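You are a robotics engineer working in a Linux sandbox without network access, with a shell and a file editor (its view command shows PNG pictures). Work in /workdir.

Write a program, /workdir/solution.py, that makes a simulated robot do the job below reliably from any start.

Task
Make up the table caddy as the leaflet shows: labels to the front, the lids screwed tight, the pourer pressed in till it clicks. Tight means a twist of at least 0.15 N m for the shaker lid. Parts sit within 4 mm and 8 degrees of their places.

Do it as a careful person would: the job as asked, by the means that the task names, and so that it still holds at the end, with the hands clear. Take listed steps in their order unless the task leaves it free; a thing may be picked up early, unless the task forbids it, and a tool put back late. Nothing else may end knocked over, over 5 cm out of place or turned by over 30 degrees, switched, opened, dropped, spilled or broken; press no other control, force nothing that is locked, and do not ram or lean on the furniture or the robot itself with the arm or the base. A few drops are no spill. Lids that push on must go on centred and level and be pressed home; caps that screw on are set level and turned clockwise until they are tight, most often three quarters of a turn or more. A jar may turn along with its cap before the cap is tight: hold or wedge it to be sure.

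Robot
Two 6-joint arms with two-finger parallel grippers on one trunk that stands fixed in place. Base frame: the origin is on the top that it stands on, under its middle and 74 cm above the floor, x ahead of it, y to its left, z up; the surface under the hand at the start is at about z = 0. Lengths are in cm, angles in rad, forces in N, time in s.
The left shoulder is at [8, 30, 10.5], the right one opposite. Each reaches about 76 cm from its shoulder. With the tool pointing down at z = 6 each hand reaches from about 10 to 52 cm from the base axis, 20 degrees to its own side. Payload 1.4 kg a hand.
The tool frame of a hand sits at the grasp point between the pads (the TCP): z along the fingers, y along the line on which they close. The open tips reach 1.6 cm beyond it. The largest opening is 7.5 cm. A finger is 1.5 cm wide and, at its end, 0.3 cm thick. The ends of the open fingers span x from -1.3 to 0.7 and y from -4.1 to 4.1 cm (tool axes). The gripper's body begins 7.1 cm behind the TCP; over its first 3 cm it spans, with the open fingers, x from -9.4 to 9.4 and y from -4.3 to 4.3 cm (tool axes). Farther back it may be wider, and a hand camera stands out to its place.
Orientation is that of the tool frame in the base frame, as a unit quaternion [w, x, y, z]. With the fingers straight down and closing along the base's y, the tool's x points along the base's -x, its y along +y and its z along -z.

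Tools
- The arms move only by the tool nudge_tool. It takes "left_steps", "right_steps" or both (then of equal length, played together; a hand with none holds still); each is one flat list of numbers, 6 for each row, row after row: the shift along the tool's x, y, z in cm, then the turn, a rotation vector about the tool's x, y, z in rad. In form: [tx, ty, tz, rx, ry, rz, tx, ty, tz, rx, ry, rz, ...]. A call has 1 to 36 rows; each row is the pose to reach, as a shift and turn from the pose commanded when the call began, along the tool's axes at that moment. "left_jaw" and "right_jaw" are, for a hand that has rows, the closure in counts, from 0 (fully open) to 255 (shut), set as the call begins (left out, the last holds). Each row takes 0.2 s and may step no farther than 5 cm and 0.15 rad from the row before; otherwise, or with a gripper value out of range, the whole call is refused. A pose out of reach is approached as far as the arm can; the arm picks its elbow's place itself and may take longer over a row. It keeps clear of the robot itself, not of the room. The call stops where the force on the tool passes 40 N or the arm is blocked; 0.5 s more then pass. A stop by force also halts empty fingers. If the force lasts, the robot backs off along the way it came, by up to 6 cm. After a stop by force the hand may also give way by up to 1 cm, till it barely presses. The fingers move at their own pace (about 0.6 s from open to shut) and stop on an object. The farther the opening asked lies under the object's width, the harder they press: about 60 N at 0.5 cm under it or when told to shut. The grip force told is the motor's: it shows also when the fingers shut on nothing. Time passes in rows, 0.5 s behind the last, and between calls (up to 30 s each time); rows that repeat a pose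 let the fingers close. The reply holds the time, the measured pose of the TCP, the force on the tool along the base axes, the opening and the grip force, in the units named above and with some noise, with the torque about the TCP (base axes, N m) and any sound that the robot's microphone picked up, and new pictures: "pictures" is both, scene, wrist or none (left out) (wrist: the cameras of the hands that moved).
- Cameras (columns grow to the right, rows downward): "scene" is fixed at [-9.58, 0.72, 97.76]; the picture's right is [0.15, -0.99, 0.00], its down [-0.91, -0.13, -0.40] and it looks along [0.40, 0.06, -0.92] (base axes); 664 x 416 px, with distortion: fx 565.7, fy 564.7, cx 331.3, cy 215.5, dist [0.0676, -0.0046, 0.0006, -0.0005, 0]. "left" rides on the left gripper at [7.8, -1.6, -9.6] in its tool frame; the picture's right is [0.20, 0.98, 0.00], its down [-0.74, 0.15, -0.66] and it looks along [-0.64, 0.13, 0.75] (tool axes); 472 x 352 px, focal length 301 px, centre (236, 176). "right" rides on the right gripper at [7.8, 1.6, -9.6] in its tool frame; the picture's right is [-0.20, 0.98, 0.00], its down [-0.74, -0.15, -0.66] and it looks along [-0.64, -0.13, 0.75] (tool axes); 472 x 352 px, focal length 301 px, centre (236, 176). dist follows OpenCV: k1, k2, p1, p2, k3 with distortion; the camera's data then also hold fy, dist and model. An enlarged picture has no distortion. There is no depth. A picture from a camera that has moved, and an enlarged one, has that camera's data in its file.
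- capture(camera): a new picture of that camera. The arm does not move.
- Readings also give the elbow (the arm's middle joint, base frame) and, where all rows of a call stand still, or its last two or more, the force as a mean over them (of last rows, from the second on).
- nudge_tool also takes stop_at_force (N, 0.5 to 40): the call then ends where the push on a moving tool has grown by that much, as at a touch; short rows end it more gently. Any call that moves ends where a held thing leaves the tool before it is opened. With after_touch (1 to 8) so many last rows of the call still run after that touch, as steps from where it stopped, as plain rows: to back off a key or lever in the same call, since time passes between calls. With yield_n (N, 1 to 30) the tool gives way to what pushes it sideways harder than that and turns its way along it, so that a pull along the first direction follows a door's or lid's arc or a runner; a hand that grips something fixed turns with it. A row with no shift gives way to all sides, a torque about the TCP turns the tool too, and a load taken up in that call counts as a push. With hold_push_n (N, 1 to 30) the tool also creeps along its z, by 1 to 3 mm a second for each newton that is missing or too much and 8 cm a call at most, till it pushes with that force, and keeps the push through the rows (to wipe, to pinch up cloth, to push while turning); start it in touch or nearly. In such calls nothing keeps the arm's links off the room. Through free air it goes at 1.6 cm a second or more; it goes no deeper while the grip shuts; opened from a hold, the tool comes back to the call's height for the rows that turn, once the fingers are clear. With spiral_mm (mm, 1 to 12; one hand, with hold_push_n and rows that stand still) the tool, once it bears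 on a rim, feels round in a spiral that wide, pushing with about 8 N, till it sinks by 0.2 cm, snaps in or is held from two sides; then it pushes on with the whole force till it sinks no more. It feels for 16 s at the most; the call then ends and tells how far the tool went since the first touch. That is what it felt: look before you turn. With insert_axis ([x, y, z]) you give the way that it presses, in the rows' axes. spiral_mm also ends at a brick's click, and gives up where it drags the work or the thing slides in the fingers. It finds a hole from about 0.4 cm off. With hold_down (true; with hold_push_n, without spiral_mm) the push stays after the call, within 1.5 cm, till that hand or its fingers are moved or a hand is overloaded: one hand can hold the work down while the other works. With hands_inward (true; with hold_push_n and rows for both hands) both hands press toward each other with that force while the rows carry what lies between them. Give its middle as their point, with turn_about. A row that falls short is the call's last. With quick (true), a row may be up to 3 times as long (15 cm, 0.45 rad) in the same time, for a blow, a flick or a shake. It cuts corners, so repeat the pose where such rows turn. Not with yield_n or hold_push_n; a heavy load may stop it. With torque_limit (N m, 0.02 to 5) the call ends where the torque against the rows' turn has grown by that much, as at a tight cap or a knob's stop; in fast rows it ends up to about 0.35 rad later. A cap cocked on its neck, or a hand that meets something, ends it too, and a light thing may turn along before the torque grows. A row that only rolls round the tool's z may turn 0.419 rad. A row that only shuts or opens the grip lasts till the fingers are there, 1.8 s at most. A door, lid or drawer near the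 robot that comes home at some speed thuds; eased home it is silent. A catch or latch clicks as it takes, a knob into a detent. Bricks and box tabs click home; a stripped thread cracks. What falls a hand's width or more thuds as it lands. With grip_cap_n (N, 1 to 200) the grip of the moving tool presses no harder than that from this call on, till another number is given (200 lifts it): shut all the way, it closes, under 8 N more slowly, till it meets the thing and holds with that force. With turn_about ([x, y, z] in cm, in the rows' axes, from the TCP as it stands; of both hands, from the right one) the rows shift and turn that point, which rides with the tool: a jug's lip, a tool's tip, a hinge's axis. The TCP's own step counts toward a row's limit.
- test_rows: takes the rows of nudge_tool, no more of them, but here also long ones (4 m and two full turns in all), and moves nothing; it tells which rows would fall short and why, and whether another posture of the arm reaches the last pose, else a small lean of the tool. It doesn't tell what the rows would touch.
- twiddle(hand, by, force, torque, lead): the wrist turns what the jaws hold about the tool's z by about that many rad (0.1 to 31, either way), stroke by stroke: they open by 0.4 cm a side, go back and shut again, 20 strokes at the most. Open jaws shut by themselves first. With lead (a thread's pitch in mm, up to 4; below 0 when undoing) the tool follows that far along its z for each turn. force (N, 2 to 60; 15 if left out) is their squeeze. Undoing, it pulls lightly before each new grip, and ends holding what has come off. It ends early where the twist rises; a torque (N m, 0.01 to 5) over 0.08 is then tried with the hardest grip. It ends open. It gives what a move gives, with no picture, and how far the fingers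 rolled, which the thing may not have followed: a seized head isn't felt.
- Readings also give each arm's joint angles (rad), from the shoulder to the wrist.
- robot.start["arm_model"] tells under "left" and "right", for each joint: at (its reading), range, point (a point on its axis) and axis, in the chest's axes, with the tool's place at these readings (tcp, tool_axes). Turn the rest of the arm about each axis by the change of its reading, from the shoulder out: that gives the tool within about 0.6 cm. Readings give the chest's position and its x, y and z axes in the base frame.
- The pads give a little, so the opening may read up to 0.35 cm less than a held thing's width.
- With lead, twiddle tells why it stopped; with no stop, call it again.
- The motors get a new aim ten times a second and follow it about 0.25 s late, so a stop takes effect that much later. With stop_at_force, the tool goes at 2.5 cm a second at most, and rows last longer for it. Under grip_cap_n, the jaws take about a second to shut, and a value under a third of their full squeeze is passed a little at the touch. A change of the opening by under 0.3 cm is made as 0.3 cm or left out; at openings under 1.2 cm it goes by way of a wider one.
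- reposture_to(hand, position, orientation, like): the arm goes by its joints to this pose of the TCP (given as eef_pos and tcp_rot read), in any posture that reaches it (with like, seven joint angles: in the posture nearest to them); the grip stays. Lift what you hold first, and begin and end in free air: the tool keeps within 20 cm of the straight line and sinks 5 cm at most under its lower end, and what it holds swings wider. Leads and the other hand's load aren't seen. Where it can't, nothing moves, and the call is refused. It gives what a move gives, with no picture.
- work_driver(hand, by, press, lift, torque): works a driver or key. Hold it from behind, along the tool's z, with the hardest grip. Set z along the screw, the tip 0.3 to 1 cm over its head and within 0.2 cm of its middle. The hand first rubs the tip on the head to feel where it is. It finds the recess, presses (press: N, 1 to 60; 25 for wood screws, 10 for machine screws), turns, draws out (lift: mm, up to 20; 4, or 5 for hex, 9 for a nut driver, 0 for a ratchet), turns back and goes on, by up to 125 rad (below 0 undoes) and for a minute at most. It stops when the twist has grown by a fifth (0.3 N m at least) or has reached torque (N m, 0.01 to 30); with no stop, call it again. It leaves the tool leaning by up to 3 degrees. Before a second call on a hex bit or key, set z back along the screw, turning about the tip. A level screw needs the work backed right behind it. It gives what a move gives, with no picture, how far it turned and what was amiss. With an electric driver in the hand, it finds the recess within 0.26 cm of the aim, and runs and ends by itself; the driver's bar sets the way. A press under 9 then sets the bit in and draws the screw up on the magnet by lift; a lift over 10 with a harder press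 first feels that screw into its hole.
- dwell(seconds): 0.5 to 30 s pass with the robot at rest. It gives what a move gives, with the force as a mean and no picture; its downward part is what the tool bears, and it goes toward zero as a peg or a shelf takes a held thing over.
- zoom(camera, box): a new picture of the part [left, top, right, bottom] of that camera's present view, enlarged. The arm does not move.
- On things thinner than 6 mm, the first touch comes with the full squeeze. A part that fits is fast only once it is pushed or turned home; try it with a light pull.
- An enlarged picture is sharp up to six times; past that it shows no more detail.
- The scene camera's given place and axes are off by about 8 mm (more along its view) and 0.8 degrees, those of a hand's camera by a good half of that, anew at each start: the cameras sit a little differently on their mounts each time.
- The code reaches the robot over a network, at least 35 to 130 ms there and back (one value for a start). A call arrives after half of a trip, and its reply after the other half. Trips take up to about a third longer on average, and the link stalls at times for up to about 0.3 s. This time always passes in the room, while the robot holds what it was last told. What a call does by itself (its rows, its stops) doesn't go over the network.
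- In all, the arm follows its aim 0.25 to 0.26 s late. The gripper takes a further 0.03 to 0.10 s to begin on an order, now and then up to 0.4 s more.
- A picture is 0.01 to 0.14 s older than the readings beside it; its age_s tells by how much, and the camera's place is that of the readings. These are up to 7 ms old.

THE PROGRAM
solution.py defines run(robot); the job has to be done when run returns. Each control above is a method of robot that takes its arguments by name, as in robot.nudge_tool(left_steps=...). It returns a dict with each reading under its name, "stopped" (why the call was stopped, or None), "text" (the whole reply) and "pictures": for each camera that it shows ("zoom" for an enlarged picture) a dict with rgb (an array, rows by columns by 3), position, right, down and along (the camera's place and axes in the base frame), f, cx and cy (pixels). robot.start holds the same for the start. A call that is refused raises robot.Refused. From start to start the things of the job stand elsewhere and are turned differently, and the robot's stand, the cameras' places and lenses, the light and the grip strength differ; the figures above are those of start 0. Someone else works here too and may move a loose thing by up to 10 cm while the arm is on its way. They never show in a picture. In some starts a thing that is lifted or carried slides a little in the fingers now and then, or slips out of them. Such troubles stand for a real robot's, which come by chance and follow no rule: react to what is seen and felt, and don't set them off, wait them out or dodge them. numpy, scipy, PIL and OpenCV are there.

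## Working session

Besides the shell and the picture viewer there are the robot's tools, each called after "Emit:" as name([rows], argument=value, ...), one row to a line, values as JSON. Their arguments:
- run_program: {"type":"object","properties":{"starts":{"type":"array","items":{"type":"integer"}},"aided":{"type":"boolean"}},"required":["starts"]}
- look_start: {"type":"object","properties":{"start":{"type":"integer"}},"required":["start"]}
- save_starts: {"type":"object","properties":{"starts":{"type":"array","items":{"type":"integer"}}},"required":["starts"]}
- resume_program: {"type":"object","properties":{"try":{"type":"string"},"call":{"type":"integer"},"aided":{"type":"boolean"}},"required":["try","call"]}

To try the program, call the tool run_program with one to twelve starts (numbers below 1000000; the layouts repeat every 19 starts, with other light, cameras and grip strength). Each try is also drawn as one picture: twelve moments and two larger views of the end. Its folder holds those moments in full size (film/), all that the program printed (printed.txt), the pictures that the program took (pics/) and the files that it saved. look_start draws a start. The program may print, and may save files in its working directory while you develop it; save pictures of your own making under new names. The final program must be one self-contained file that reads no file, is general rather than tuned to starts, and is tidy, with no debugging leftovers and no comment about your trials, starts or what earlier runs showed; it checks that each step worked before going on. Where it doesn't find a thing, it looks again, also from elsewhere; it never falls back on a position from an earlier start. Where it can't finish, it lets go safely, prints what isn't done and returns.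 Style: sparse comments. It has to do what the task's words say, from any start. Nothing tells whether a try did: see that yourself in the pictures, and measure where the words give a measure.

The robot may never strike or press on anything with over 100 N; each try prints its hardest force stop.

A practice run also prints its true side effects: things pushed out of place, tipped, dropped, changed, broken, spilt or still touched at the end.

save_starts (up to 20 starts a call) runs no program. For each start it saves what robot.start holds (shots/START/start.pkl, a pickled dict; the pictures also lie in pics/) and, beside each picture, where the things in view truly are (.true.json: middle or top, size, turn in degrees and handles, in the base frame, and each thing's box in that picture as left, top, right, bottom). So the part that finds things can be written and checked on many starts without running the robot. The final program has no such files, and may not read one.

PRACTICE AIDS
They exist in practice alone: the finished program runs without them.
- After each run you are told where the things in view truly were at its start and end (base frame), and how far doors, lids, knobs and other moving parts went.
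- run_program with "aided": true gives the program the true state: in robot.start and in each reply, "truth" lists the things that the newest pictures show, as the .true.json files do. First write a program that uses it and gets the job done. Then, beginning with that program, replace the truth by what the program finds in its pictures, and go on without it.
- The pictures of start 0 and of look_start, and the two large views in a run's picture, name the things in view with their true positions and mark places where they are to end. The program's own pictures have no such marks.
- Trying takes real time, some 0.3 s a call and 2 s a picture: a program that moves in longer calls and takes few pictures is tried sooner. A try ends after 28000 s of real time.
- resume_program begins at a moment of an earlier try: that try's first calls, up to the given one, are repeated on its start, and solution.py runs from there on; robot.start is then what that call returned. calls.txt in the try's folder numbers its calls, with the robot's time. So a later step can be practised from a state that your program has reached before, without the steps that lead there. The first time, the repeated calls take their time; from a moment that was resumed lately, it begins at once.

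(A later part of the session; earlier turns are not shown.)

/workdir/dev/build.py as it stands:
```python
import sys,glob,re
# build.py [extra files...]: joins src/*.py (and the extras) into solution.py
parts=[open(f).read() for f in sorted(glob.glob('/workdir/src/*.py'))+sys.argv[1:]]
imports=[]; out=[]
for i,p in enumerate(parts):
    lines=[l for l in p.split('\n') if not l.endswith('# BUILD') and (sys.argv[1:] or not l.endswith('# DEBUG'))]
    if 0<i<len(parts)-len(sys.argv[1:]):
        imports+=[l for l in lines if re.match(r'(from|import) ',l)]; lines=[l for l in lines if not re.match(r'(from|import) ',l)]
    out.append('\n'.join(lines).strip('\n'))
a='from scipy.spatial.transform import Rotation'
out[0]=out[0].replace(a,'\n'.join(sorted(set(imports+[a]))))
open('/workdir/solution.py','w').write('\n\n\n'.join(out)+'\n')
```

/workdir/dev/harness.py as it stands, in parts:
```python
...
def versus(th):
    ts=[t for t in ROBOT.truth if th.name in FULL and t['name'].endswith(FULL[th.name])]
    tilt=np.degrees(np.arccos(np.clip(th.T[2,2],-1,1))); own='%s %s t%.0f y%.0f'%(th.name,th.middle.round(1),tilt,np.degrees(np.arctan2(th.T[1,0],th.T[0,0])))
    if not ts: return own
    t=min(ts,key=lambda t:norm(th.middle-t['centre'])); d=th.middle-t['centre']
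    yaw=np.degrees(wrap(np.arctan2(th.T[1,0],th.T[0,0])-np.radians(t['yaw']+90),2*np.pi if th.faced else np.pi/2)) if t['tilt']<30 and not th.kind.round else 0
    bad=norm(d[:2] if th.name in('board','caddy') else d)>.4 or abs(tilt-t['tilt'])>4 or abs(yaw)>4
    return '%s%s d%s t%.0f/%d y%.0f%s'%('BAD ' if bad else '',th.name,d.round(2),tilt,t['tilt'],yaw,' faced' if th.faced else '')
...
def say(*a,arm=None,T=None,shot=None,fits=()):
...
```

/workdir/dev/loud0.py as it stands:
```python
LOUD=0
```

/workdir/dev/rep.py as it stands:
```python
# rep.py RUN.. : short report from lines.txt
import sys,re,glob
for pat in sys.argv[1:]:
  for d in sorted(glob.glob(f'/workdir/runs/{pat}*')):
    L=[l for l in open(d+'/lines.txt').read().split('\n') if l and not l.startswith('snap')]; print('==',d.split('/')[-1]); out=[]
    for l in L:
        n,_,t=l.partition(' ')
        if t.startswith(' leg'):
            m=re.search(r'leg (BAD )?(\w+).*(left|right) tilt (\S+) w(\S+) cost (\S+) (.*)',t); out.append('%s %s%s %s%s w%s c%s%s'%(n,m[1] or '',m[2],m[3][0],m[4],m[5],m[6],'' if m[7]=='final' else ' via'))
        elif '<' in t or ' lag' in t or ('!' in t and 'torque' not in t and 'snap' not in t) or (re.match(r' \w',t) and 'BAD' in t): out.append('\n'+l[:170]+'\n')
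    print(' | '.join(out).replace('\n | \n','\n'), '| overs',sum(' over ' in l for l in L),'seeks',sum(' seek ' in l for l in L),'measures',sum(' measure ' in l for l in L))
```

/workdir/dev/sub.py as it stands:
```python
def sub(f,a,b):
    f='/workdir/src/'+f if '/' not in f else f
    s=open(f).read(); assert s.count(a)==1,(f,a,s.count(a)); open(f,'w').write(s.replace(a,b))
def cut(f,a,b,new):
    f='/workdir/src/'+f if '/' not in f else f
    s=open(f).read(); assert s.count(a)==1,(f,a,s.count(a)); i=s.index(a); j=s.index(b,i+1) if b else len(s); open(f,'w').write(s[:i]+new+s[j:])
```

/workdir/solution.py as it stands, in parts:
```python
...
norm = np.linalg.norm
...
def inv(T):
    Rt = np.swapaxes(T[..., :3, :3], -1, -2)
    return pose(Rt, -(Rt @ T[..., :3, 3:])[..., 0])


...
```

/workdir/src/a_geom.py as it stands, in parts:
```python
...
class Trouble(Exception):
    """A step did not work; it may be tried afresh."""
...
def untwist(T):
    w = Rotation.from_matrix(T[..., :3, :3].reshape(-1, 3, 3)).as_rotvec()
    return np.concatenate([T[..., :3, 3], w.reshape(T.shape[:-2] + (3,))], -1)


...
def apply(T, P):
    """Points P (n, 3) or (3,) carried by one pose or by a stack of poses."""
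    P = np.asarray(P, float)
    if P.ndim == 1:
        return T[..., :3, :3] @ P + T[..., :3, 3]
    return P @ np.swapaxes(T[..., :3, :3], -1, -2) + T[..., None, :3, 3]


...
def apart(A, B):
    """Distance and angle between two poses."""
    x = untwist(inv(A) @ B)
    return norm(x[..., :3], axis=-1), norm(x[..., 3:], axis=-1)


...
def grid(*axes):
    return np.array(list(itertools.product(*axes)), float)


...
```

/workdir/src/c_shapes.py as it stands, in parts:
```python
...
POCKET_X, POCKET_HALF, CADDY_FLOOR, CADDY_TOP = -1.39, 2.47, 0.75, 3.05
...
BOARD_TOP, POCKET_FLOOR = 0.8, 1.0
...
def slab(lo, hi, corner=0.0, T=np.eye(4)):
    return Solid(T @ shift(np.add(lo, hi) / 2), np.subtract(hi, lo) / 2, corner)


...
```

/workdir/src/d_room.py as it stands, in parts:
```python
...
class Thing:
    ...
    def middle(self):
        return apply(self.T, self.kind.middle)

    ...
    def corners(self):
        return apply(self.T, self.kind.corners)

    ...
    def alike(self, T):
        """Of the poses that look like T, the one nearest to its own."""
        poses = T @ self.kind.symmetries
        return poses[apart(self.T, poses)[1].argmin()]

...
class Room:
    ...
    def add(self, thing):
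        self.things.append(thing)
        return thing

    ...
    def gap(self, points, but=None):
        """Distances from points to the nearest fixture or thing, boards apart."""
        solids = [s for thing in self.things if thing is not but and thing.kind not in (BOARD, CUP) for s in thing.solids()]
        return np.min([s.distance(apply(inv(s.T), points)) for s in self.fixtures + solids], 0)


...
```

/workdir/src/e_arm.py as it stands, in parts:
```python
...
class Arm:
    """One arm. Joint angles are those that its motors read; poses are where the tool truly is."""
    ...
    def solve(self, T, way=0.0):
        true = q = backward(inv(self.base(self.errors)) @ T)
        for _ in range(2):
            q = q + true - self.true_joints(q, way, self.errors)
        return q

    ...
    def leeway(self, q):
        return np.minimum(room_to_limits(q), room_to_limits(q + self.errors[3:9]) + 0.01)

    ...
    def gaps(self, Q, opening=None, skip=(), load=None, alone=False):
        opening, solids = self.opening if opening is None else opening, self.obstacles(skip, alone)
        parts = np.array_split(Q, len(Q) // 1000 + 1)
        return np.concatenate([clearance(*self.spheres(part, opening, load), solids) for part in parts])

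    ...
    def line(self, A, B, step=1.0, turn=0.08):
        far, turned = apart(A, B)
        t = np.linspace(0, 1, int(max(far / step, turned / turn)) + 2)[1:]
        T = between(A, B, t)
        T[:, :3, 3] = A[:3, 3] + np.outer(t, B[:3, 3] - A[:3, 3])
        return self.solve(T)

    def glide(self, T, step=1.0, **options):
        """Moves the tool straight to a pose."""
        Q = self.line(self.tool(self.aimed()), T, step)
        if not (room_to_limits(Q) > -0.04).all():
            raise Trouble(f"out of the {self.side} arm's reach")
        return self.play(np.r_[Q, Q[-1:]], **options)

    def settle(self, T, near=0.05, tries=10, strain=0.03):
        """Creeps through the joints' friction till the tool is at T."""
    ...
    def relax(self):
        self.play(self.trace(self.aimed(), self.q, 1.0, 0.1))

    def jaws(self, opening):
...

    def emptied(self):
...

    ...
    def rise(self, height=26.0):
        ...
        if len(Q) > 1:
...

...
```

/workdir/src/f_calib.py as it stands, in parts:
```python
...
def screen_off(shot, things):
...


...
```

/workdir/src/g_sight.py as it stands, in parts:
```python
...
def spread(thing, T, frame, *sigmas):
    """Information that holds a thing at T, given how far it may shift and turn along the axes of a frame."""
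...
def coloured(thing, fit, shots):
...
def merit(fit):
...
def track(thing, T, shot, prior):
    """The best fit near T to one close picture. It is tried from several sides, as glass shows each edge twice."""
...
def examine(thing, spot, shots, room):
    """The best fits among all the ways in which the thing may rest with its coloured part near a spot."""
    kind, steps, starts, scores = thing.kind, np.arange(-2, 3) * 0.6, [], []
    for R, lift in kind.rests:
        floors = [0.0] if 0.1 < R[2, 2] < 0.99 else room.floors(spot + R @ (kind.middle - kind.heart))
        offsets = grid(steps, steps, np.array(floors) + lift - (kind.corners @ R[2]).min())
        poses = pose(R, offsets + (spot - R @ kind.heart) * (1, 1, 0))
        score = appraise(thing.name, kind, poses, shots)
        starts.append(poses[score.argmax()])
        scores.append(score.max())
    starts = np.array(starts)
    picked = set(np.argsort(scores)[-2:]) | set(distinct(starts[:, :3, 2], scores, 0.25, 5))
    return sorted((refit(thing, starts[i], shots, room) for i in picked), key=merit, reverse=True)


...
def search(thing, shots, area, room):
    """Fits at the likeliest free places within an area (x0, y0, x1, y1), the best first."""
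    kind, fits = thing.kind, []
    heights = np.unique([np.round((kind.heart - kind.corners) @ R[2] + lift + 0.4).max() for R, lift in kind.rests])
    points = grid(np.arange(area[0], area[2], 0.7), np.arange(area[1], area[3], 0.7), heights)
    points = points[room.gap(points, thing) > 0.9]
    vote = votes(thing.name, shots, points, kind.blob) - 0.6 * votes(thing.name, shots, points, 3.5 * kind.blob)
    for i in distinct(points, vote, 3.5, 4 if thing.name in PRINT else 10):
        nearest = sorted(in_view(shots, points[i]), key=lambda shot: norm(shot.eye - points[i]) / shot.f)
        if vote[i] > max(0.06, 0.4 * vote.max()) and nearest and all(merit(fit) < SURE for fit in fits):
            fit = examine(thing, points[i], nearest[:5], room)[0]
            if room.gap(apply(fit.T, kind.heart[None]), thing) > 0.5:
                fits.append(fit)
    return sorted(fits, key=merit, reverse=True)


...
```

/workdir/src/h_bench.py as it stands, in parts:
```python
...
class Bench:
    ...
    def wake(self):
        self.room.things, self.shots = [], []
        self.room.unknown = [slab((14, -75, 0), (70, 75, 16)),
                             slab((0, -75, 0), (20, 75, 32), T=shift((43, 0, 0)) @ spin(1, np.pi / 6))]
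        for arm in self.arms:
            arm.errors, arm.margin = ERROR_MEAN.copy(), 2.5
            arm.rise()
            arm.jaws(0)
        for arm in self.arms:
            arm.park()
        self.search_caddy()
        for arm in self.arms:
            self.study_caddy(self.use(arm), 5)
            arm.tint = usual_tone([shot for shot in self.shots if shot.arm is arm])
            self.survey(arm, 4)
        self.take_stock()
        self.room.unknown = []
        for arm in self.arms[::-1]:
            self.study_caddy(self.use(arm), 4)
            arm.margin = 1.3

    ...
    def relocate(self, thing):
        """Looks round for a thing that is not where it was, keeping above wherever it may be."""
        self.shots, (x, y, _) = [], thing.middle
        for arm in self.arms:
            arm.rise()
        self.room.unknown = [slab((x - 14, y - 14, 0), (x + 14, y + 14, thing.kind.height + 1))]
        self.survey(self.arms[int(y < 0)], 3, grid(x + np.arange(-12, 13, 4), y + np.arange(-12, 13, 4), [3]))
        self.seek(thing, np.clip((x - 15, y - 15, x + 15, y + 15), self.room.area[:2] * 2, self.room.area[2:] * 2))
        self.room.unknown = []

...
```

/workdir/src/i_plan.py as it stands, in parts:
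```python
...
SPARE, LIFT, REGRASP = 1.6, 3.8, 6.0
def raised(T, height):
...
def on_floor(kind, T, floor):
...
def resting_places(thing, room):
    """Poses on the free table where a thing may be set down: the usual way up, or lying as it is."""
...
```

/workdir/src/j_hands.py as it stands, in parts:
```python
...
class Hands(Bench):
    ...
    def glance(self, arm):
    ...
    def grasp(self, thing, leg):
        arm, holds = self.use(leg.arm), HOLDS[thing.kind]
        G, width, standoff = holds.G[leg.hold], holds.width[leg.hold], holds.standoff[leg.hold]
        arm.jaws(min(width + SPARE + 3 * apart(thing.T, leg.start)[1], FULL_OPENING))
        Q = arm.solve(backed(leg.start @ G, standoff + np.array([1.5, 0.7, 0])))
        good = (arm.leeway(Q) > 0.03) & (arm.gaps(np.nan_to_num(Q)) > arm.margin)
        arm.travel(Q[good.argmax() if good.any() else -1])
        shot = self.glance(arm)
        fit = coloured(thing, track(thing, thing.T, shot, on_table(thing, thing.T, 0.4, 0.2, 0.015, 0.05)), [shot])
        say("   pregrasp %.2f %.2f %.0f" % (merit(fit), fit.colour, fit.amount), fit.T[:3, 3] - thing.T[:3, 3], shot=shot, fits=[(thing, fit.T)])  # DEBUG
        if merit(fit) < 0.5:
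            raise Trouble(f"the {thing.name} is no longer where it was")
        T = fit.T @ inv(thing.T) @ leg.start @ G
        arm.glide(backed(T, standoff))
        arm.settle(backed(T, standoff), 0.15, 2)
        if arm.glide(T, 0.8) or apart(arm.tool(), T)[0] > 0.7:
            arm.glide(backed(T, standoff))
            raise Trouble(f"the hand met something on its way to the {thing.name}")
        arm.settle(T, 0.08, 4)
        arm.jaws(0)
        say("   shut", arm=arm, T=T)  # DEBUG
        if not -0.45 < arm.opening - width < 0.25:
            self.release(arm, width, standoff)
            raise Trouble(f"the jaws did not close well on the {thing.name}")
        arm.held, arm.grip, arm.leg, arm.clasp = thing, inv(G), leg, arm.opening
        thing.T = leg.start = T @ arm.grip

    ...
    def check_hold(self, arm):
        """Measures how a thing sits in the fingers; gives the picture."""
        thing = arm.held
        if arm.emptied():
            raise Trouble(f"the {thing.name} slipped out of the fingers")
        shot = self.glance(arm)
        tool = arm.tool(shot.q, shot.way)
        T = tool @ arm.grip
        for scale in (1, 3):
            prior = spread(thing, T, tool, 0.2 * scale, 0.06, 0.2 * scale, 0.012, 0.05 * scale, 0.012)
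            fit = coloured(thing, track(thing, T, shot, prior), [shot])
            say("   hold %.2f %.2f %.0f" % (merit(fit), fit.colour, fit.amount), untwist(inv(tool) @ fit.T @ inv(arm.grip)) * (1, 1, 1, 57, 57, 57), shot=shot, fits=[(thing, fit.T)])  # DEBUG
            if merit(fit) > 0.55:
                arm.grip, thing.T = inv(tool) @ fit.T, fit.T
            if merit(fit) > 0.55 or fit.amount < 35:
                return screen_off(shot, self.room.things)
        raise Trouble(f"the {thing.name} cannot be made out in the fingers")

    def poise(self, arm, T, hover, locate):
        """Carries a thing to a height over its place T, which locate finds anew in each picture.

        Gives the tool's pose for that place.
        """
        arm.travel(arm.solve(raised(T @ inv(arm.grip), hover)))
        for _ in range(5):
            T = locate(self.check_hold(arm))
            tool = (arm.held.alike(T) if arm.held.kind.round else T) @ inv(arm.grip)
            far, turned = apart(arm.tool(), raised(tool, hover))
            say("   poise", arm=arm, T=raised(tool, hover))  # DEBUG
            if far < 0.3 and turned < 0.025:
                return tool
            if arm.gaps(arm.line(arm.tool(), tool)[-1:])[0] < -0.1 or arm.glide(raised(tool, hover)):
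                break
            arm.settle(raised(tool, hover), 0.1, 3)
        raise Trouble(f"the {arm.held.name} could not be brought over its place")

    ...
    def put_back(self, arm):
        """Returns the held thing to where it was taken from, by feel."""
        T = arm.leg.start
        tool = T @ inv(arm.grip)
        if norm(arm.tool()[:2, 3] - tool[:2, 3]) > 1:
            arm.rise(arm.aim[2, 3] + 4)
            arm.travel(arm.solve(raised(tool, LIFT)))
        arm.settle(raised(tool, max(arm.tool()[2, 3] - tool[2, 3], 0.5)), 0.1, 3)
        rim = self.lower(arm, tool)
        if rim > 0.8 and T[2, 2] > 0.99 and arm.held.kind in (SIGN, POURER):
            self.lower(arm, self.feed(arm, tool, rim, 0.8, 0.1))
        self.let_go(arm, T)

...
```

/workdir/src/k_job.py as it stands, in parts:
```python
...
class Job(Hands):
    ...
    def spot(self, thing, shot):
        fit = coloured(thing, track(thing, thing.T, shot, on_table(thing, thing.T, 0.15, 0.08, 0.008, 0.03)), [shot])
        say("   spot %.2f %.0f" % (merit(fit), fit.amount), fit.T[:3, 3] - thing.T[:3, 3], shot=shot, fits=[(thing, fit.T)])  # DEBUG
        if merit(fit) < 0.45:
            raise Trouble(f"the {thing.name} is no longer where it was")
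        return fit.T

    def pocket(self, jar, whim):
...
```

```bash
cd /workdir && export OMP_NUM_THREADS=1; cat v/h0.txt v/h1.txt | awk '{print $8,$10}' | sort -r | head -6 | tr '\n' ';'; python - <<'E'
import sys; sys.path.insert(0,'dev')
from sub import *
f='j_hands.py'
sub(f,'< arm.opening - width < 0.25','< arm.opening - width < 0.45')
cut(f,'        """Measures how a thing sits in the fingers; gives','    def poise','''        """Measures how a thing sits in the fingers, in which it may have slid; gives the picture."""
        thing = arm.held
        if arm.emptied():
            raise Trouble(f"the {thing.name} slipped out of the fingers")
        shot, fits = self.glance(arm), []
        tool = arm.tool(shot.q, shot.way)
        for drop, scale in ((0, 1), (0.7, 3), (2, 3), (3.5, 3), (5, 3)):
            T = raised(tool @ arm.grip, -drop)
            prior = spread(thing, T, tool, 0.2 * scale, 0.06, 0.2 * scale, 0.012, 0.05 * scale, 0.012)
            fits.append(coloured(thing, track(thing, T, shot, prior), [shot]))
        fit = max(fits, key=lambda fit: merit(fit) + 0.045 * (fit is fits[0]))
        say("   hold %.2f %.2f %.0f" % (merit(fit), fit.colour, fit.amount), untwist(inv(tool) @ fit.T @ inv(arm.grip)) * (1, 1, 1, 57, 57, 57), shot=shot, fits=[(thing, fit.T)])  # DEBUG
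        if fit is not fits[0]: say(" slid %.2f %.2f" % (merit(fit), merit(fits[0])), untwist(inv(tool) @ fit.T @ inv(arm.grip)) * (1, 1, 1, 57, 57, 57), versus(Thing(thing.name, thing.kind, fit.T, thing.faced)))  # DEBUG
        if merit(fit) > (0.55 if fit is fits[0] else 0.45):
            arm.grip, thing.T = inv(tool) @ fit.T, fit.T
        elif fits[0].amount > 35:
            raise Trouble(f"the {thing.name} cannot be made out in the fingers")
        if abs(arm.opening - arm.clasp) > 0.6:
            raise Trouble(f"the {thing.name} has slid from its hold")
        return screen_off(shot, self.room.things)

''')
cut(f,'        arm.travel(arm.solve(raised(T @ inv(arm.grip), hover)))','            far, turned','''        arm.travel(arm.solve(raised(T @ inv(arm.grip), hover)))
        for _ in range(5):
            found = locate(self.check_hold(arm))
            tool = (arm.held.alike(found) if arm.held.kind.round else found) @ inv(arm.grip)
''')
sub(f,'''            if arm.gaps(arm.line(arm.tool(), tool)[-1:])[0] < -0.1 or arm.glide(raised(tool, hover)):''',
'''            if arm.gaps(arm.line(arm.tool(), T @ inv(arm.grip))[-1:])[0] < -0.15 or arm.glide(raised(tool, hover)):''')
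cut(f,'        """Returns the held thing to where','        arm.settle(raised(tool, max','''        """Sets the held thing down by feel, where it was taken from or on the free table."""
        with contextlib.suppress(Trouble):
            self.check_hold(arm)
        thing = arm.held
        places = np.r_[[arm.leg.start], resting_places(thing, self.room), [on_floor(thing.kind, thing.T, 0)]]
        tools = places @ inv(arm.grip)
        Q = arm.solve(np.array([tools, raised(tools, LIFT)]))
        good = (arm.leeway(Q).min(0) > 0) & (arm.gaps(np.nan_to_num(Q[0]), alone=True) > -0.15)
        far, turned = apart(arm.tool(), tools)
        cost = np.where(good, far + 10 * turned + 15 * (np.arange(len(far)) > 0), np.inf)
        best = np.r_[cost[:-1], 1e3].argmin()
        T, tool = places[best], tools[best]
        say(" put back", best, T[:3, 3], T[2, 2])  # DEBUG
        if norm(arm.tool()[:2, 3] - tool[:2, 3]) > 1 or turned[best] > 0.1:
            arm.rise(arm.aim[2, 3] + 4)
            arm.travel(Q[1, best])
''')
f='k_job.py'
sub(f,'''        if merit(fit) < 0.45:
            raise Trouble(f"the {thing.name} is no longer where it was")
        return fit.T
''','''        if fit.amount < 45:
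            return fit.T if fit.support > 0.4 else thing.T
        if merit(fit) < 0.45:
            raise Trouble(f"the {thing.name} is no longer where it was")
        return fit.T
''')
sub(f,'''        for arm in self.arms:
            if arm.held and arm.emptied():''','''        for arm in self.arms:
            arm.relax()
            if arm.held and arm.emptied():''')
f='g_sight.py'
sub(f,'''        floors = [0.0] if 0.1 < R[2, 2] < 0.99 else room.floors(spot + R @ (kind.middle - kind.heart))
        offsets = grid(steps, steps, np.array(floors) + lift - (kind.corners @ R[2]).min())
''','''        floors, low = room.floors(spot + R @ (kind.middle - kind.heart)), (kind.corners @ R[2]).min() - lift
        floors = floors[:1] if 0.1 < R[2, 2] < 0.99 else floors
        perch = spot[2] - kind.heart @ R[2] + low
        offsets = grid(steps, steps, (perch + steps[1:4] if perch > POCKET_FLOOR + 1.2 else np.array(floors)) - low)
''')
sub(f,'''    points = points[room.gap(points, thing) > 0.9]
''','''    above = apply(room["caddy"].T, grid(np.arange(-6, 6, 0.7), np.arange(-17, 17, 0.7), heights[-1] + np.arange(1, 14)))
    above = above[((above[:, :2] > area[:2]) & (above[:, :2] < area[2:])).all(1) & (room.gap(above, thing) < heights[-1] + 1)]
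    points = np.r_[points, above]
    points = points[room.gap(points, thing) > 0.9]
''')
f='h_bench.py'
sub(f,'''        self.room.unknown = [slab((x - 14, y - 14, 0), (x + 14, y + 14, thing.kind.height + 1))]
''','''        floor = max(CADDY_TOP if self.room.floors(thing.middle, 15)[-1] == POCKET_FLOOR else 1, 0)
        self.room.unknown = [slab((x - 14, y - 14, 0), (x + 14, y + 14, thing.kind.height + floor))]
''')
sub(f,'''        floor = max(CADDY_TOP if self.room.floors(thing.middle, 15)[-1] == POCKET_FLOOR else 1, 0)
        self.room.unknown = [slab((x - 14, y - 14, 0), (x + 14, y + 14, thing.kind.height + floor))]
''','''        self.room.unknown = [slab((x - 14, y - 14, 0), (x + 14, y + 14, thing.kind.height + CADDY_TOP))]
''')
E
cat > dev/inject.py <<'E'
# drops the held thing now and then, for practice
_rng=np.random.default_rng(); _left=[globals().get('DROPS',4)]; _done=set()
_travel,_play=Arm.travel,Arm.play
def travel(s,goal):
    s.doom=bool(s.held and _left[0] and id(s.held) not in _done and _rng.random()<globals().get('RATE',0.45))
    try: _travel(s,goal)
    finally: s.doom=False
def play(s,Q,**k):
    if not getattr(s,'doom',False): return _play(s,Q,**k)
    s.doom=False; n=int(_rng.integers(1,len(Q)+1)); _left[0]-=1; _done.add(id(s.held))
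    stopped=_play(s,Q[:n],**k)
    if stopped: return stopped
    say(' INJECT',s.held.name,n,len(Q),s.held.middle.round(1),'bottom %.1f'%s.held.corners[:,2].min())
    s.jaws(s.opening+0.9); s.jaws(0)
    return 'injected'
Arm.travel,Arm.play=travel,play
E
python dev/build.py dev/loud0.py dev/harness.py dev/inject.py && python -c "import solution"
```

```text
-0.09 d0.9/7;-0.04 d0.1/2;-0.03 d0.9/0;-0.03 d0.5/3;-0.03 d0.2/4;-0.03 d0.2/2;
```

```bash
cd /workdir && export OMP_NUM_THREADS=1; cat v/h0.txt v/h1.txt | awk '{print $8+0,$10,$1,$2}' | sort -gr | head -6 | tr '\n' ';'; python dev/build.py dev/loud0.py dev/harness.py && python -c "import solution"
```

```text
0.18 d1.2/3 start21 70;0.18 d1.1/2 start21 71;0.15 d2.1/6 start21 31;0.03 d0.3/1 start22 73;0.02 d0.5/5 start24 30;0.02 d0.3/0 start24 71;
```

Emit:
run_program(starts=[25,27,28,29,32,34], aided=true)

```text
start 25: the program ran to its end; ended at 2003 s after 926 calls; force stops 0; side effects: none; picture: runs/027_start25/film.png
truly, at the start (base frame, cm): cheese shaker middle [42.7, 20.1, 4.9], turned -135.0 degrees; chilli shaker middle [32.4, 24.4, 4.9], turned 120.0 degrees; oregano shaker middle [50.9, -28.1, 2.3], turned 12.0 degrees; oil cruet middle [42.3, -46.7, 2.3], turned -159.0 degrees; table number sign middle [31.1, -29.4, 8.4], turned -82.0 degrees; shaker lid middle [25.7, 21.8, 1.7], turned -90.0 degrees; shaker lid middle [27.2, 33.8, 1.7], turned -75.0 degrees; shaker lid middle [22.9, -25.4, 1.7], turned -86.0 degrees; oil pourer middle [24.1, -34.4, 4.1], turned -86.0 degrees; sign rest middle [30.8, -29.5, 2.6], turned -82.0 degrees; white parts board middle [31.7, 26.0, 0.4], turned -90.0 degrees; grey parts board middle [31.2, -29.3, 1.1], turned -86.0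 degrees; table caddy middle [32.7, -2.0, 2.5], turned -90.0 degrees; napkin middle [31.2, -57.1, 1.6], its own corners [[35.2, -60.3, 0.1], [30.0, -66.2, 1.7], [20.8, -54.1, 0.1], [41.0, -44.4, 0.0]], 34% lying open; caddy leaflet middle [58.2, -2.0, 13.3], turned -90.0 degrees
truly, at the end (base frame, cm): cheese shaker middle [31.3, 9.6, 5.1], turned -92.0 degrees; chilli shaker middle [31.3, 1.8, 5.1], turned -92.0 degrees; oregano shaker middle [31.4, -5.8, 5.1], turned -91.0 degrees; oil cruet middle [31.3, -13.7, 7.3], turned -91.0 degrees; table number sign middle [26.7, -32.6, 1.5], turned -133.0 degrees; shaker lid middle [31.3, 9.6, 8.9], turned 43.0 degrees; shaker lid middle [31.4, -5.8, 8.9], turned -123.0 degrees; shaker lid middle [31.3, 1.8, 8.9], turned 70.0 degrees; oil pourer middle [31.3, -13.7, 15.4], turned 3.0 degrees; sign rest middle [30.0, -29.6, 2.6], turned -82.0 degrees; grey parts board middle [31.3, -29.3, 1.1], turned -86.0 degrees; table caddy middle [32.7, -2.0, 2.5], turned -90.0 degrees; white parts board middle [31.7, 26.0, 0.4], turned -90.0 degrees; napkin middle [31.2, -57.1, 1.6], its own corners [[35.2, -60.3, 0.1], [30.0, -66.2, 1.7], [20.8, -54.1, 0.1], [41.0, -44.4, 0.2]], 34% lying open
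trouble: the sign does not stand on the floor of its slot
trouble: the sign is not to be found
trouble: no arm can bring the sign to its place
trouble: no arm can bring the sign to its place
trouble: no arm can bring the sign to its place
trouble: no arm can bring the sign to its place
not done: sign in its slot
calls 927 cpu 256

start 27: the program ran to its end; ended at 1447 s after 677 calls; force stops 0; side effects: none; picture: runs/027_start27/film.png
truly, at the start (base frame, cm): cheese shaker middle [40.9, 29.7, 4.9], turned -36.0 degrees; chilli shaker middle [41.6, 41.7, 4.9], turned 47.0 degrees; oregano shaker middle [38.7, -12.3, 4.9], turned -107.0 degrees; oil cruet middle [41.4, -26.8, 7.1], turned 155.0 degrees; table number sign middle [31.8, -19.4, 8.4], turned -90.0 degrees; shaker lid middle [32.3, 32.0, 1.7], turned 134.0 degrees; shaker lid middle [30.7, 40.2, 1.7], turned -90.0 degrees; shaker lid middle [25.0, -13.8, 1.7], turned -77.0 degrees; oil pourer middle [24.8, -23.9, 4.1], turned -90.0 degrees; white parts board middle [36.7, 36.0, 0.4], turned -90.0 degrees; sign rest middle [31.8, -19.4, 2.6], turned -90.0 degrees; grey parts board middle [32.3, -19.4, 1.1], turned -90.0 degrees; napkin middle [36.2, -47.1, 1.6], its own corners [[40.2, -50.3, 0.1], [35.0, -56.2, 1.6], [25.8, -44.1, 0.1], [46.0, -34.5, 0.1]], 34% lying open; table caddy middle [37.7, 8.0, 2.5], turned -90.0 degrees; caddy leaflet middle [57.1, 1.6, 13.3], turned -90.0 degrees
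truly, at the end (base frame, cm): cheese shaker middle [36.2, 19.6, 5.1], turned -92.0 degrees; chilli shaker middle [36.2, 12.0, 5.1], turned -90.0 degrees; oregano shaker middle [36.3, 4.2, 5.1], turned -90.0 degrees; oil cruet middle [36.2, -3.7, 7.3], turned -90.0 degrees; table number sign middle [41.5, 7.9, 8.1], turned -90.0 degrees; shaker lid middle [36.2, 19.6, 8.9], turned 151.0 degrees; shaker lid middle [36.3, 4.2, 8.9], turned -123.0 degrees; shaker lid middle [36.2, 12.0, 8.9], turned 92.0 degrees; oil pourer middle [36.2, -3.7, 15.4], turned 0.0 degrees; table caddy middle [37.7, 8.0, 2.5], turned -90.0 degrees; napkin middle [36.2, -47.1, 1.6], its own corners [[40.2, -50.3, 0.1], [35.0, -56.2, 1.6], [25.8, -44.1, 0.1], [46.0, -34.5, 0.1]], 34% lying open; caddy leaflet middle [57.1, 1.6, 13.3], turned -90.0 degrees; white parts board middle [36.7, 36.0, 0.4], turned -90.0 degrees; sign rest middle [31.7, -19.3, 2.6], turned -90.0 degrees; grey parts board middle [32.3, -19.4, 1.1], turned -90.0 degrees
the caddy is made up
calls 678 cpu 144

start 28: the program did not end by itself; ended at 190 s after 67 calls; force stops 0; side effects: none; picture: runs/027_start28/film.png
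truly, at the start (base frame, cm): cheese shaker middle [40.8, 27.6, 4.9], turned -71.0 degrees; chilli shaker middle [55.7, 39.5, 2.3], turned 67.0 degrees; oregano shaker middle [46.4, -15.8, 4.9], turned -94.0 degrees; oil cruet middle [37.8, -12.4, 7.1], turned -149.0 degrees; table number sign middle [36.2, -20.0, 8.4], turned -90.0 degrees; shaker lid middle [31.3, 29.1, 1.7], turned -104.0 degrees; shaker lid middle [30.0, 43.2, 1.7], turned 47.0 degrees; shaker lid middle [28.0, -13.4, 1.7], turned 52.0 degrees; oil pourer middle [29.2, -24.5, 4.1], turned -90.0 degrees; white parts board middle [36.7, 36.0, 0.4], turned -90.0 degrees; sign rest middle [36.2, -20.0, 2.6], turned -90.0 degrees; grey parts board middle [36.7, -20.0, 1.1], turned -90.0 degrees; napkin middle [36.2, -47.1, 1.6], its own corners [[40.2, -50.3, 0.1], [35.0, -56.2, 1.6], [25.8, -44.1, 0.1], [46.0, -34.5, 0.1]], 34% lying open; table caddy middle [37.7, 8.0, 2.5], turned -90.0 degrees; caddy leaflet middle [62.5, 8.4, 13.3], turned -91.0 degrees
truly, at the end (base frame, cm): cheese shaker middle [40.8, 27.6, 4.9], turned -71.0 degrees; chilli shaker middle [55.7, 39.5, 2.3], turned 67.0 degrees; oregano shaker middle [46.4, -15.8, 4.9], turned -94.0 degrees; oil cruet middle [37.8, -12.4, 7.1], turned -149.0 degrees; table number sign middle [36.2, -20.0, 8.4], turned -90.0 degrees; shaker lid middle [31.3, 29.1, 1.7], turned -104.0 degrees; shaker lid middle [30.0, 43.2, 1.7], turned 47.0 degrees; shaker lid middle [28.0, -13.4, 1.7], turned 52.0 degrees; oil pourer middle [29.2, -24.5, 4.1], turned -90.0 degrees; white parts board middle [36.7, 36.0, 0.4], turned -90.0 degrees; table caddy middle [37.7, 8.0, 2.5], turned -90.0 degrees; caddy leaflet middle [62.5, 8.4, 13.3], turned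 -91.0 degrees; napkin middle [36.2, -47.1, 1.6], its own corners [[40.2, -50.3, 0.1], [35.0, -56.2, 1.6], [25.8, -44.1, 0.1], [46.0, -34.5, 0.1]], 34% lying open; sign rest middle [36.2, -20.0, 2.6], turned -90.0 degrees; grey parts board middle [36.7, -20.0, 1.1], turned -90.0 degrees

start 29: the program ran to its end; ended at 1661 s after 887 calls; force stops 0; side effects: none; picture: runs/027_start29/film.png
truly, at the start (base frame, cm): cheese shaker middle [37.8, 25.3, 4.9], turned 87.0 degrees; chilli shaker middle [42.2, 46.1, 2.3], turned 29.0 degrees; oregano shaker middle [45.7, -24.4, 4.9], turned 177.0 degrees; oil cruet middle [38.7, -32.4, 7.1], turned 136.0 degrees; table number sign middle [32.9, -24.8, 8.4], turned -85.0 degrees; shaker lid middle [29.0, 24.4, 1.7], turned -173.0 degrees; shaker lid middle [31.0, 31.2, 1.7], turned 14.0 degrees; shaker lid middle [25.6, -18.9, 1.7], turned -112.0 degrees; oil pourer middle [26.4, -30.0, 4.1], turned -85.0 degrees; white parts board middle [36.7, 31.0, 0.4], turned -90.0 degrees; sign rest middle [32.9, -24.8, 2.6], turned -85.0 degrees; grey parts board middle [33.4, -24.8, 1.1], turned -85.0 degrees; table caddy middle [37.7, 3.0, 2.5], turned -90.0 degrees; caddy leaflet middle [62.0, 8.7, 13.3], turned -89.0 degrees; napkin middle [36.2, -52.1, 1.6], its own corners [[40.2, -55.3, 0.1], [35.0, -61.2, 1.6], [25.8, -49.1, 0.1], [46.0, -39.5, 0.1]], 34% lying open
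truly, at the end (base frame, cm): cheese shaker middle [36.2, 14.8, 5.1], turned -89.0 degrees; chilli shaker middle [36.4, 6.8, 5.1], turned -90.0 degrees; oregano shaker middle [36.3, -0.9, 5.1], turned -89.0 degrees; table number sign middle [41.1, 2.9, 8.1], turned -90.0 degrees; shaker lid middle [36.2, 14.8, 8.9], turned -87.0 degrees; shaker lid middle [36.4, 6.8, 8.9], turned 89.0 degrees; shaker lid middle [36.3, -0.9, 8.9], turned -9.0 degrees; table caddy middle [37.7, 3.0, 2.5], turned -90.0 degrees; caddy leaflet middle [62.0, 8.7, 13.3], turned -89.0 degrees; sign rest middle [32.8, -24.8, 2.6], turned -85.0 degrees; grey parts board middle [33.4, -24.8, 1.1], turned -85.0 degrees; white parts board middle [36.7, 31.0, 0.4], turned -90.0 degrees
trouble: the chilli does not go in
the caddy is made up
calls 888 cpu 140

start 32: the program ran to its end; ended at 1740 s after 808 calls; force stops 0; side effects: none; picture: runs/027_start32/film.png
truly, at the start (base frame, cm): cheese shaker middle [47.4, 42.0, 4.9], turned -7.0 degrees; chilli shaker middle [43.3, 54.9, 4.9], turned -113.0 degrees; oregano shaker middle [49.6, 2.1, 2.3], turned -89.0 degrees; oil cruet middle [30.7, -18.8, 7.1], turned -10.0 degrees; table number sign middle [32.6, -10.4, 8.4], turned -98.0 degrees; shaker lid middle [30.7, 41.8, 1.7], turned -90.0 degrees; shaker lid middle [30.7, 50.2, 1.7], turned -90.0 degrees; shaker lid middle [26.6, -4.4, 1.7], turned 116.0 degrees; oil pourer middle [23.4, -12.4, 2.0], turned -21.0 degrees; napkin middle [36.2, -37.1, 1.6], its own corners [[40.2, -40.3, 0.1], [35.0, -46.2, 1.6], [25.8, -34.1, 0.1], [46.0, -24.5, 0.1]], 34% lying open; white parts board middle [36.7, 46.0, 0.4], turned -90.0 degrees; sign rest middle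 [32.6, -10.4, 2.6], turned -98.0 degrees; grey parts board middle [33.1, -10.4, 1.1], turned -98.0 degrees; table caddy middle [37.7, 18.0, 2.5], turned -90.0 degrees
truly, at the end (base frame, cm): cheese shaker middle [36.3, 29.7, 5.1], turned -90.0 degrees; chilli shaker middle [36.5, 21.8, 5.1], turned -90.0 degrees; oregano shaker middle [36.3, 14.1, 5.1], turned -91.0 degrees; oil cruet middle [36.3, 6.3, 7.3], turned -90.0 degrees; table number sign middle [41.5, 17.9, 8.1], turned -90.0 degrees; shaker lid middle [36.3, 29.7, 8.9], turned 21.0 degrees; shaker lid middle [36.3, 14.1, 8.9], turned -5.0 degrees; shaker lid middle [36.5, 21.8, 8.9], turned 15.0 degrees; oil pourer middle [36.3, 6.3, 15.4], turned 101.0 degrees; table caddy middle [37.7, 18.0, 2.5], turned -90.0 degrees; caddy leaflet middle [62.6, 16.3, 13.3], turned -91.0 degrees; white parts board middle [36.7, 46.0, 0.4], turned -90.0 degrees; sign rest middle [32.5, -10.3, 2.6], turned -98.0 degrees; grey parts board middle [33.1, -10.4, 1.1], turned -98.0 degrees
trouble: the pourer has not clicked in
trouble: the pourer has not clicked in
the caddy is made up
calls 809 cpu 213

start 34: the program ran to its end; ended at 1324 s after 625 calls; force stops 0; side effects: none; picture: runs/027_start34/film.png
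truly, at the start (base frame, cm): cheese shaker middle [45.6, 8.0, 4.9], turned -20.0 degrees; chilli shaker middle [38.6, 12.7, 4.9], turned 62.0 degrees; oregano shaker middle [42.8, -30.6, 4.6], turned 90.0 degrees; oil cruet middle [38.6, -48.1, 7.1], turned -81.0 degrees; table number sign middle [32.1, -41.1, 8.4], turned -91.0 degrees; shaker lid middle [26.6, 8.7, 1.7], turned 81.0 degrees; shaker lid middle [30.1, 21.1, 1.7], turned -97.0 degrees; shaker lid middle [24.7, -36.5, 1.7], turned -91.0 degrees; oil pourer middle [23.3, -42.0, 2.0], turned -79.0 degrees; white parts board middle [35.5, 16.2, 0.4], turned -97.0 degrees; sign rest middle [32.1, -41.1, 2.6], turned -91.0 degrees; grey parts board middle [32.6, -41.2, 1.1], turned -91.0 degrees; napkin middle [36.2, -67.1, 1.6], its own corners [[40.2, -70.3, 0.1], [35.0, -76.2, 1.6], [25.8, -64.1, 0.1], [46.0, -54.5, 0.1]], 34% lying open; table caddy middle [37.7, -12.0, 2.5], turned -90.0 degrees; caddy leaflet middle [62.8, -9.4, 13.3], turned -92.0 degrees
truly, at the end (base frame, cm): cheese shaker middle [36.3, -0.4, 5.1], turned -92.0 degrees; chilli shaker middle [33.5, -9.8, 5.7], turned -179.0 degrees; oregano shaker middle [36.4, -15.8, 5.1], turned -90.0 degrees; oil cruet middle [38.6, -48.1, 7.1], turned -81.0 degrees; table number sign middle [32.1, -41.1, 8.4], turned -91.0 degrees; shaker lid middle [36.3, -0.4, 8.9], turned 108.0 degrees; shaker lid middle [31.0, -12.8, 5.7], turned 141.0 degrees; shaker lid middle [24.7, -36.5, 1.7], turned -91.0 degrees; oil pourer middle [23.3, -42.0, 2.0], turned -79.0 degrees; table caddy middle [37.7, -12.0, 2.5], turned -90.0 degrees; caddy leaflet middle [62.8, -9.4, 13.3], turned -92.0 degrees; white parts board middle [35.5, 16.2, 0.4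], turned -97.0 degrees; sign rest middle [32.1, -41.1, 2.6], turned -91.0 degrees; grey parts board middle [32.6, -41.2, 1.1], turned -91.0 degrees
trouble: the chilli shaker's lid is not down
trouble: the chilli shaker's lid is not down
trouble: the chilli shaker's lid is not down
trouble: the lid does not take
trouble: the lid is no longer where it was
trouble: the lid is no longer where it was
not done: lid tight on the chilli shaker; lid tight on the oregano shaker; cruet in its pocket; pourer pressed in; sign in its slot
calls 626 cpu 139
```

```bash
cd /workdir && export OMP_NUM_THREADS=1; ls runs/027_start28; cat runs/027_start28/printed.txt | tail; tail -5 runs/027_start28/calls.txt | cut -c1-200; python dev/rep.py 027_start25 027_start27 027_start29 027_start3; python dev/jumps.py 027
```

```text
calls.txt
film
film.png
pics
printed.txt
snap_wake.pkl
solution.py
63 178.3 s capture
64 182.8 s nudge_tool
65 182.9 s capture
66 190.0 s nudge_tool
67 190.1 s zoom
== 027_start25
79 cheese l-15 w4.6 c1.1 | 118 chilli l0 w4.6 c7.6 via | 144 chilli l-15 w4.6 c1.1 | 194 oregano r-120 w4.6 c19.0 via | 221 oregano r-60 w4.6 c9.1 | 264 lid l0 w4.4 c3.3 | 343 lid r-15 w4.4 c5.4 | 420 lid l-15 w4.4 c6.8 | 511 oil r-90 w4.6 c19.0 via | 544 oil l-60 w4.6 c10.0 via | 576 oil r0 w4.6 c0.9 | 618 pourer r-15 w2.5 c2.8 | 665 BAD sign r-30 w5.6 c5.1 | 
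760   post:2054 < persist:2106
857   seek:1482 < relocate:1545 < inspect:1525 < fetch:1912 < post:2049
898   plan:1717 < fetch:1913 < post:2049 < persist:2106
907   plan:1717 < fetch:1913 < post:2049 < persist:2106
916   plan:1717 < fetch:1913 < post:2049 < persist:2106
925   plan:1717 < fetch:1913 < post:2049 < persist:2106
 | overs 10 seeks 14 measures 67
== 027_start27
75 cheese l-15 w4.6 c1.1 | 122 chilli l-15 w4.6 c2.6 | 171 oregano r-15 w4.6 c1.2 | 216 lid l0 w4.4 c3.7 | 287 lid l-15 w4.4 c4.9 | 368 lid l-15 w4.4 c5.9 | 452 oil r-15 w4.6 c7.5 via | 476 oil r-15 w4.6 c1.7 | 519 pourer r-15 w2.5 c3.6 | 565 sign l-45 w0.5 c2.0 | overs 9 seeks 9 measures 31
== 027_start29
87 cheese l0 w4.6 c2.7 | 132 chilli l-60 w4.6 c7.7 | 
144  slid 0.66 0.59 [-0.54  0.18  1.68 -0.22 -8.55  0.41] BAD chilli d[ 0.34  0.   -0.99] t82/90 y0 faced
402   feed:1821 < pocket:1951 < persist:2106
 | 431 chilli l0 w4.6 c2.6 | 480 oregano r-15 w4.6 c4.9 | 522 lid l0 w4.4 c3.2 | 597 lid l0 w4.4 c3.8 | 672 lid r-15 w4.4 c5.7 | 748 oil r0 w4.6 c3.1 | 786 pourer r-15 w2.5 c3.1 | 836 sign r-30 w5.6 c5.2 | overs 26 seeks 10 measures 33
== 027_start32
95 cheese l-15 w4.6 c1.5 | 138 chilli l-15 w4.6 c1.6 | 191 oregano r-120 w4.6 c19.6 via | 222 oregano l45 w4.6 c9.8 via | 247 oregano l0 w4.6 c1.0 | 289 lid l0 w4.4 c3.3 | 365 lid l0 w4.4 c3.4 | 439 lid l0 w4.4 c3.6 | 509 oil r-30 w4.6 c1.3 | 554 pourer r90 w1.7 c19.8 via | 584 pourer l-90 w2.5 c4.6 | 
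652   plug:2043 < persist:2106
660  lag [-0.01 -0.01 -0.02  0.02  0.01 -0.  ] 0.8507533438871082 0.01495996463303346
703   plug:2043 < persist:2106
 | 752 sign l-30 w5.6 c6.9 | overs 7 seeks 10 measures 42
== 027_start34
79 cheese r-30 w4.6 c1.8 | 127 chilli l-15 w4.6 c5.4 | 179 oregano r0 w4.6 c3.1 | 217 lid r-15 w4.4 c6.4 | 299 lid r-30 w4.4 c7.6 | 
378  capped lid d[ 0.08  0.03 -0.16] t1/0 y0 BAD chilli d[-0.16  0.15  0.38] t2/0 y2 faced [ 0.15 -0.12  6.46]
378   cap:1987 < persist:2106
 | 387 lid r-15 w4.4 c4.4 | 
426  capped lid d[ 0.02  0.06 -0.09] t1/0 y0 BAD chilli d[ 0.17 -0.03  0.5 ] t0/0 y-90 faced [-0.16  0.1   6.4 ]
426   cap:1987 < persist:2106
 | 435 lid r-15 w4.4 c4.5 | 
483  capped lid d[-0.01  0.11 -0.12] t1/0 y0 BAD chilli d[0.18 0.13 0.63] t1/0 y-179 faced [-0.25 -0.04  6.25]
483   cap:1987 < persist:2106
 | 492 lid r-15 w4.4 c5.0 | 
608   screw:2016 < cap:1983 < persist:2106
616   grasp:1742 < cap:1971 < persist:2106
624   grasp:1742 < cap:1971 < persist:2106
 | overs 3 seeks 9 measures 29
027_start25 927 
027_start27 678 
027_start29 888 71-72 cheese shaker [37.8 25.3  4.9]->[45.4 28.9  4.9] hand 13
027_start32 809 73-74 cheese shaker [47.4 42.   4.9]->[44.2 49.   4.9] hand 15
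027_start34 626 
```

```bash
cd /workdir && free -m; cat /sys/fs/cgroup/memory.max /sys/fs/cgroup/memory.peak /sys/fs/cgroup/memory.events 2>/dev/null; dmesg 2>/dev/null | tail -5; ls -la --time-style=full-iso runs/027_start28 runs/027_start28/pics | tail -12; ls -la --time-style=full-iso runs/027_start*/snap_wake.pkl runs/027_start*/log.pkl; du -sh runs; df -h /workdir | tail -1
```

```text
               total        used        free      shared  buff/cache   available
Mem:            3984         335        3460          13         411        3649
Swap:              0           0           0
-rw-r--r-- 1 agent agent    196 1970-01-01 00:00:00.000000000 +0000 073_right.json
-rw-r--r-- 1 agent agent 222364 1970-01-01 00:00:00.000000000 +0000 073_right.png
-rw-r--r-- 1 agent agent    197 1970-01-01 00:00:00.000000000 +0000 077_left.json
-rw-r--r-- 1 agent agent 258380 1970-01-01 00:00:00.000000000 +0000 077_left.png
-rw-r--r-- 1 agent agent    195 1970-01-01 00:00:00.000000000 +0000 080_left.json
-rw-r--r-- 1 agent agent 260283 1970-01-01 00:00:00.000000000 +0000 080_left.png
-rw-r--r-- 1 agent agent    195 1970-01-01 00:00:00.000000000 +0000 082_left.json
-rw-r--r-- 1 agent agent 266979 1970-01-01 00:00:00.000000000 +0000 082_left.png
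-rw-r--r-- 1 agent agent    199 1970-01-01 00:00:00.000000000 +0000 084_left.json
-rw-r--r-- 1 agent agent 246544 1970-01-01 00:00:00.000000000 +0000 084_left.png
-rw-r--r-- 1 agent agent    193 1970-01-01 00:00:00.000000000 +0000 087_zoom.json
-rw-r--r-- 1 agent agent 249819 1970-01-01 00:00:00.000000000 +0000 087_zoom.png
-rw-r--r-- 1 agent agent 5747727 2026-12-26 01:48:47.968631250 +0000 runs/027_start25/log.pkl
-rw-r--r-- 1 agent agent 1001376 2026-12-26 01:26:38.855675724 +0000 runs/027_start25/snap_wake.pkl
-rw-r--r-- 1 agent agent 4730450 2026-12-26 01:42:48.664616095 +0000 runs/027_start27/log.pkl
-rw-r--r-- 1 agent agent 1001376 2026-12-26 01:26:22.416223476 +0000 runs/027_start27/snap_wake.pkl
-rw-r--r-- 1 agent agent 1001376 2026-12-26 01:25:47.138305293 +0000 runs/027_start28/snap_wake.pkl
-rw-r--r-- 1 agent agent 5620200 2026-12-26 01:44:50.260621224 +0000 runs/027_start29/log.pkl
-rw-r--r-- 1 agent agent 1001376 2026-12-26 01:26:26.503804870 +0000 runs/027_start29/snap_wake.pkl
-rw-r--r-- 1 agent agent 5265868 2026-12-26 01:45:53.112623875 +0000 runs/027_start32/log.pkl
-rw-r--r-- 1 agent agent 1001376 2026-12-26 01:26:34.874841447 +0000 runs/027_start32/snap_wake.pkl
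-rw-r--r-- 1 agent agent 4369675 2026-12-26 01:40:12.392609504 +0000 runs/027_start34/log.pkl
-rw-r--r-- 1 agent agent 1001376 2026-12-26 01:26:39.532575219 +0000 runs/027_start34/snap_wake.pkl
3.5G	runs
/dev/vda        252G  5.4G   76G   7% /
```

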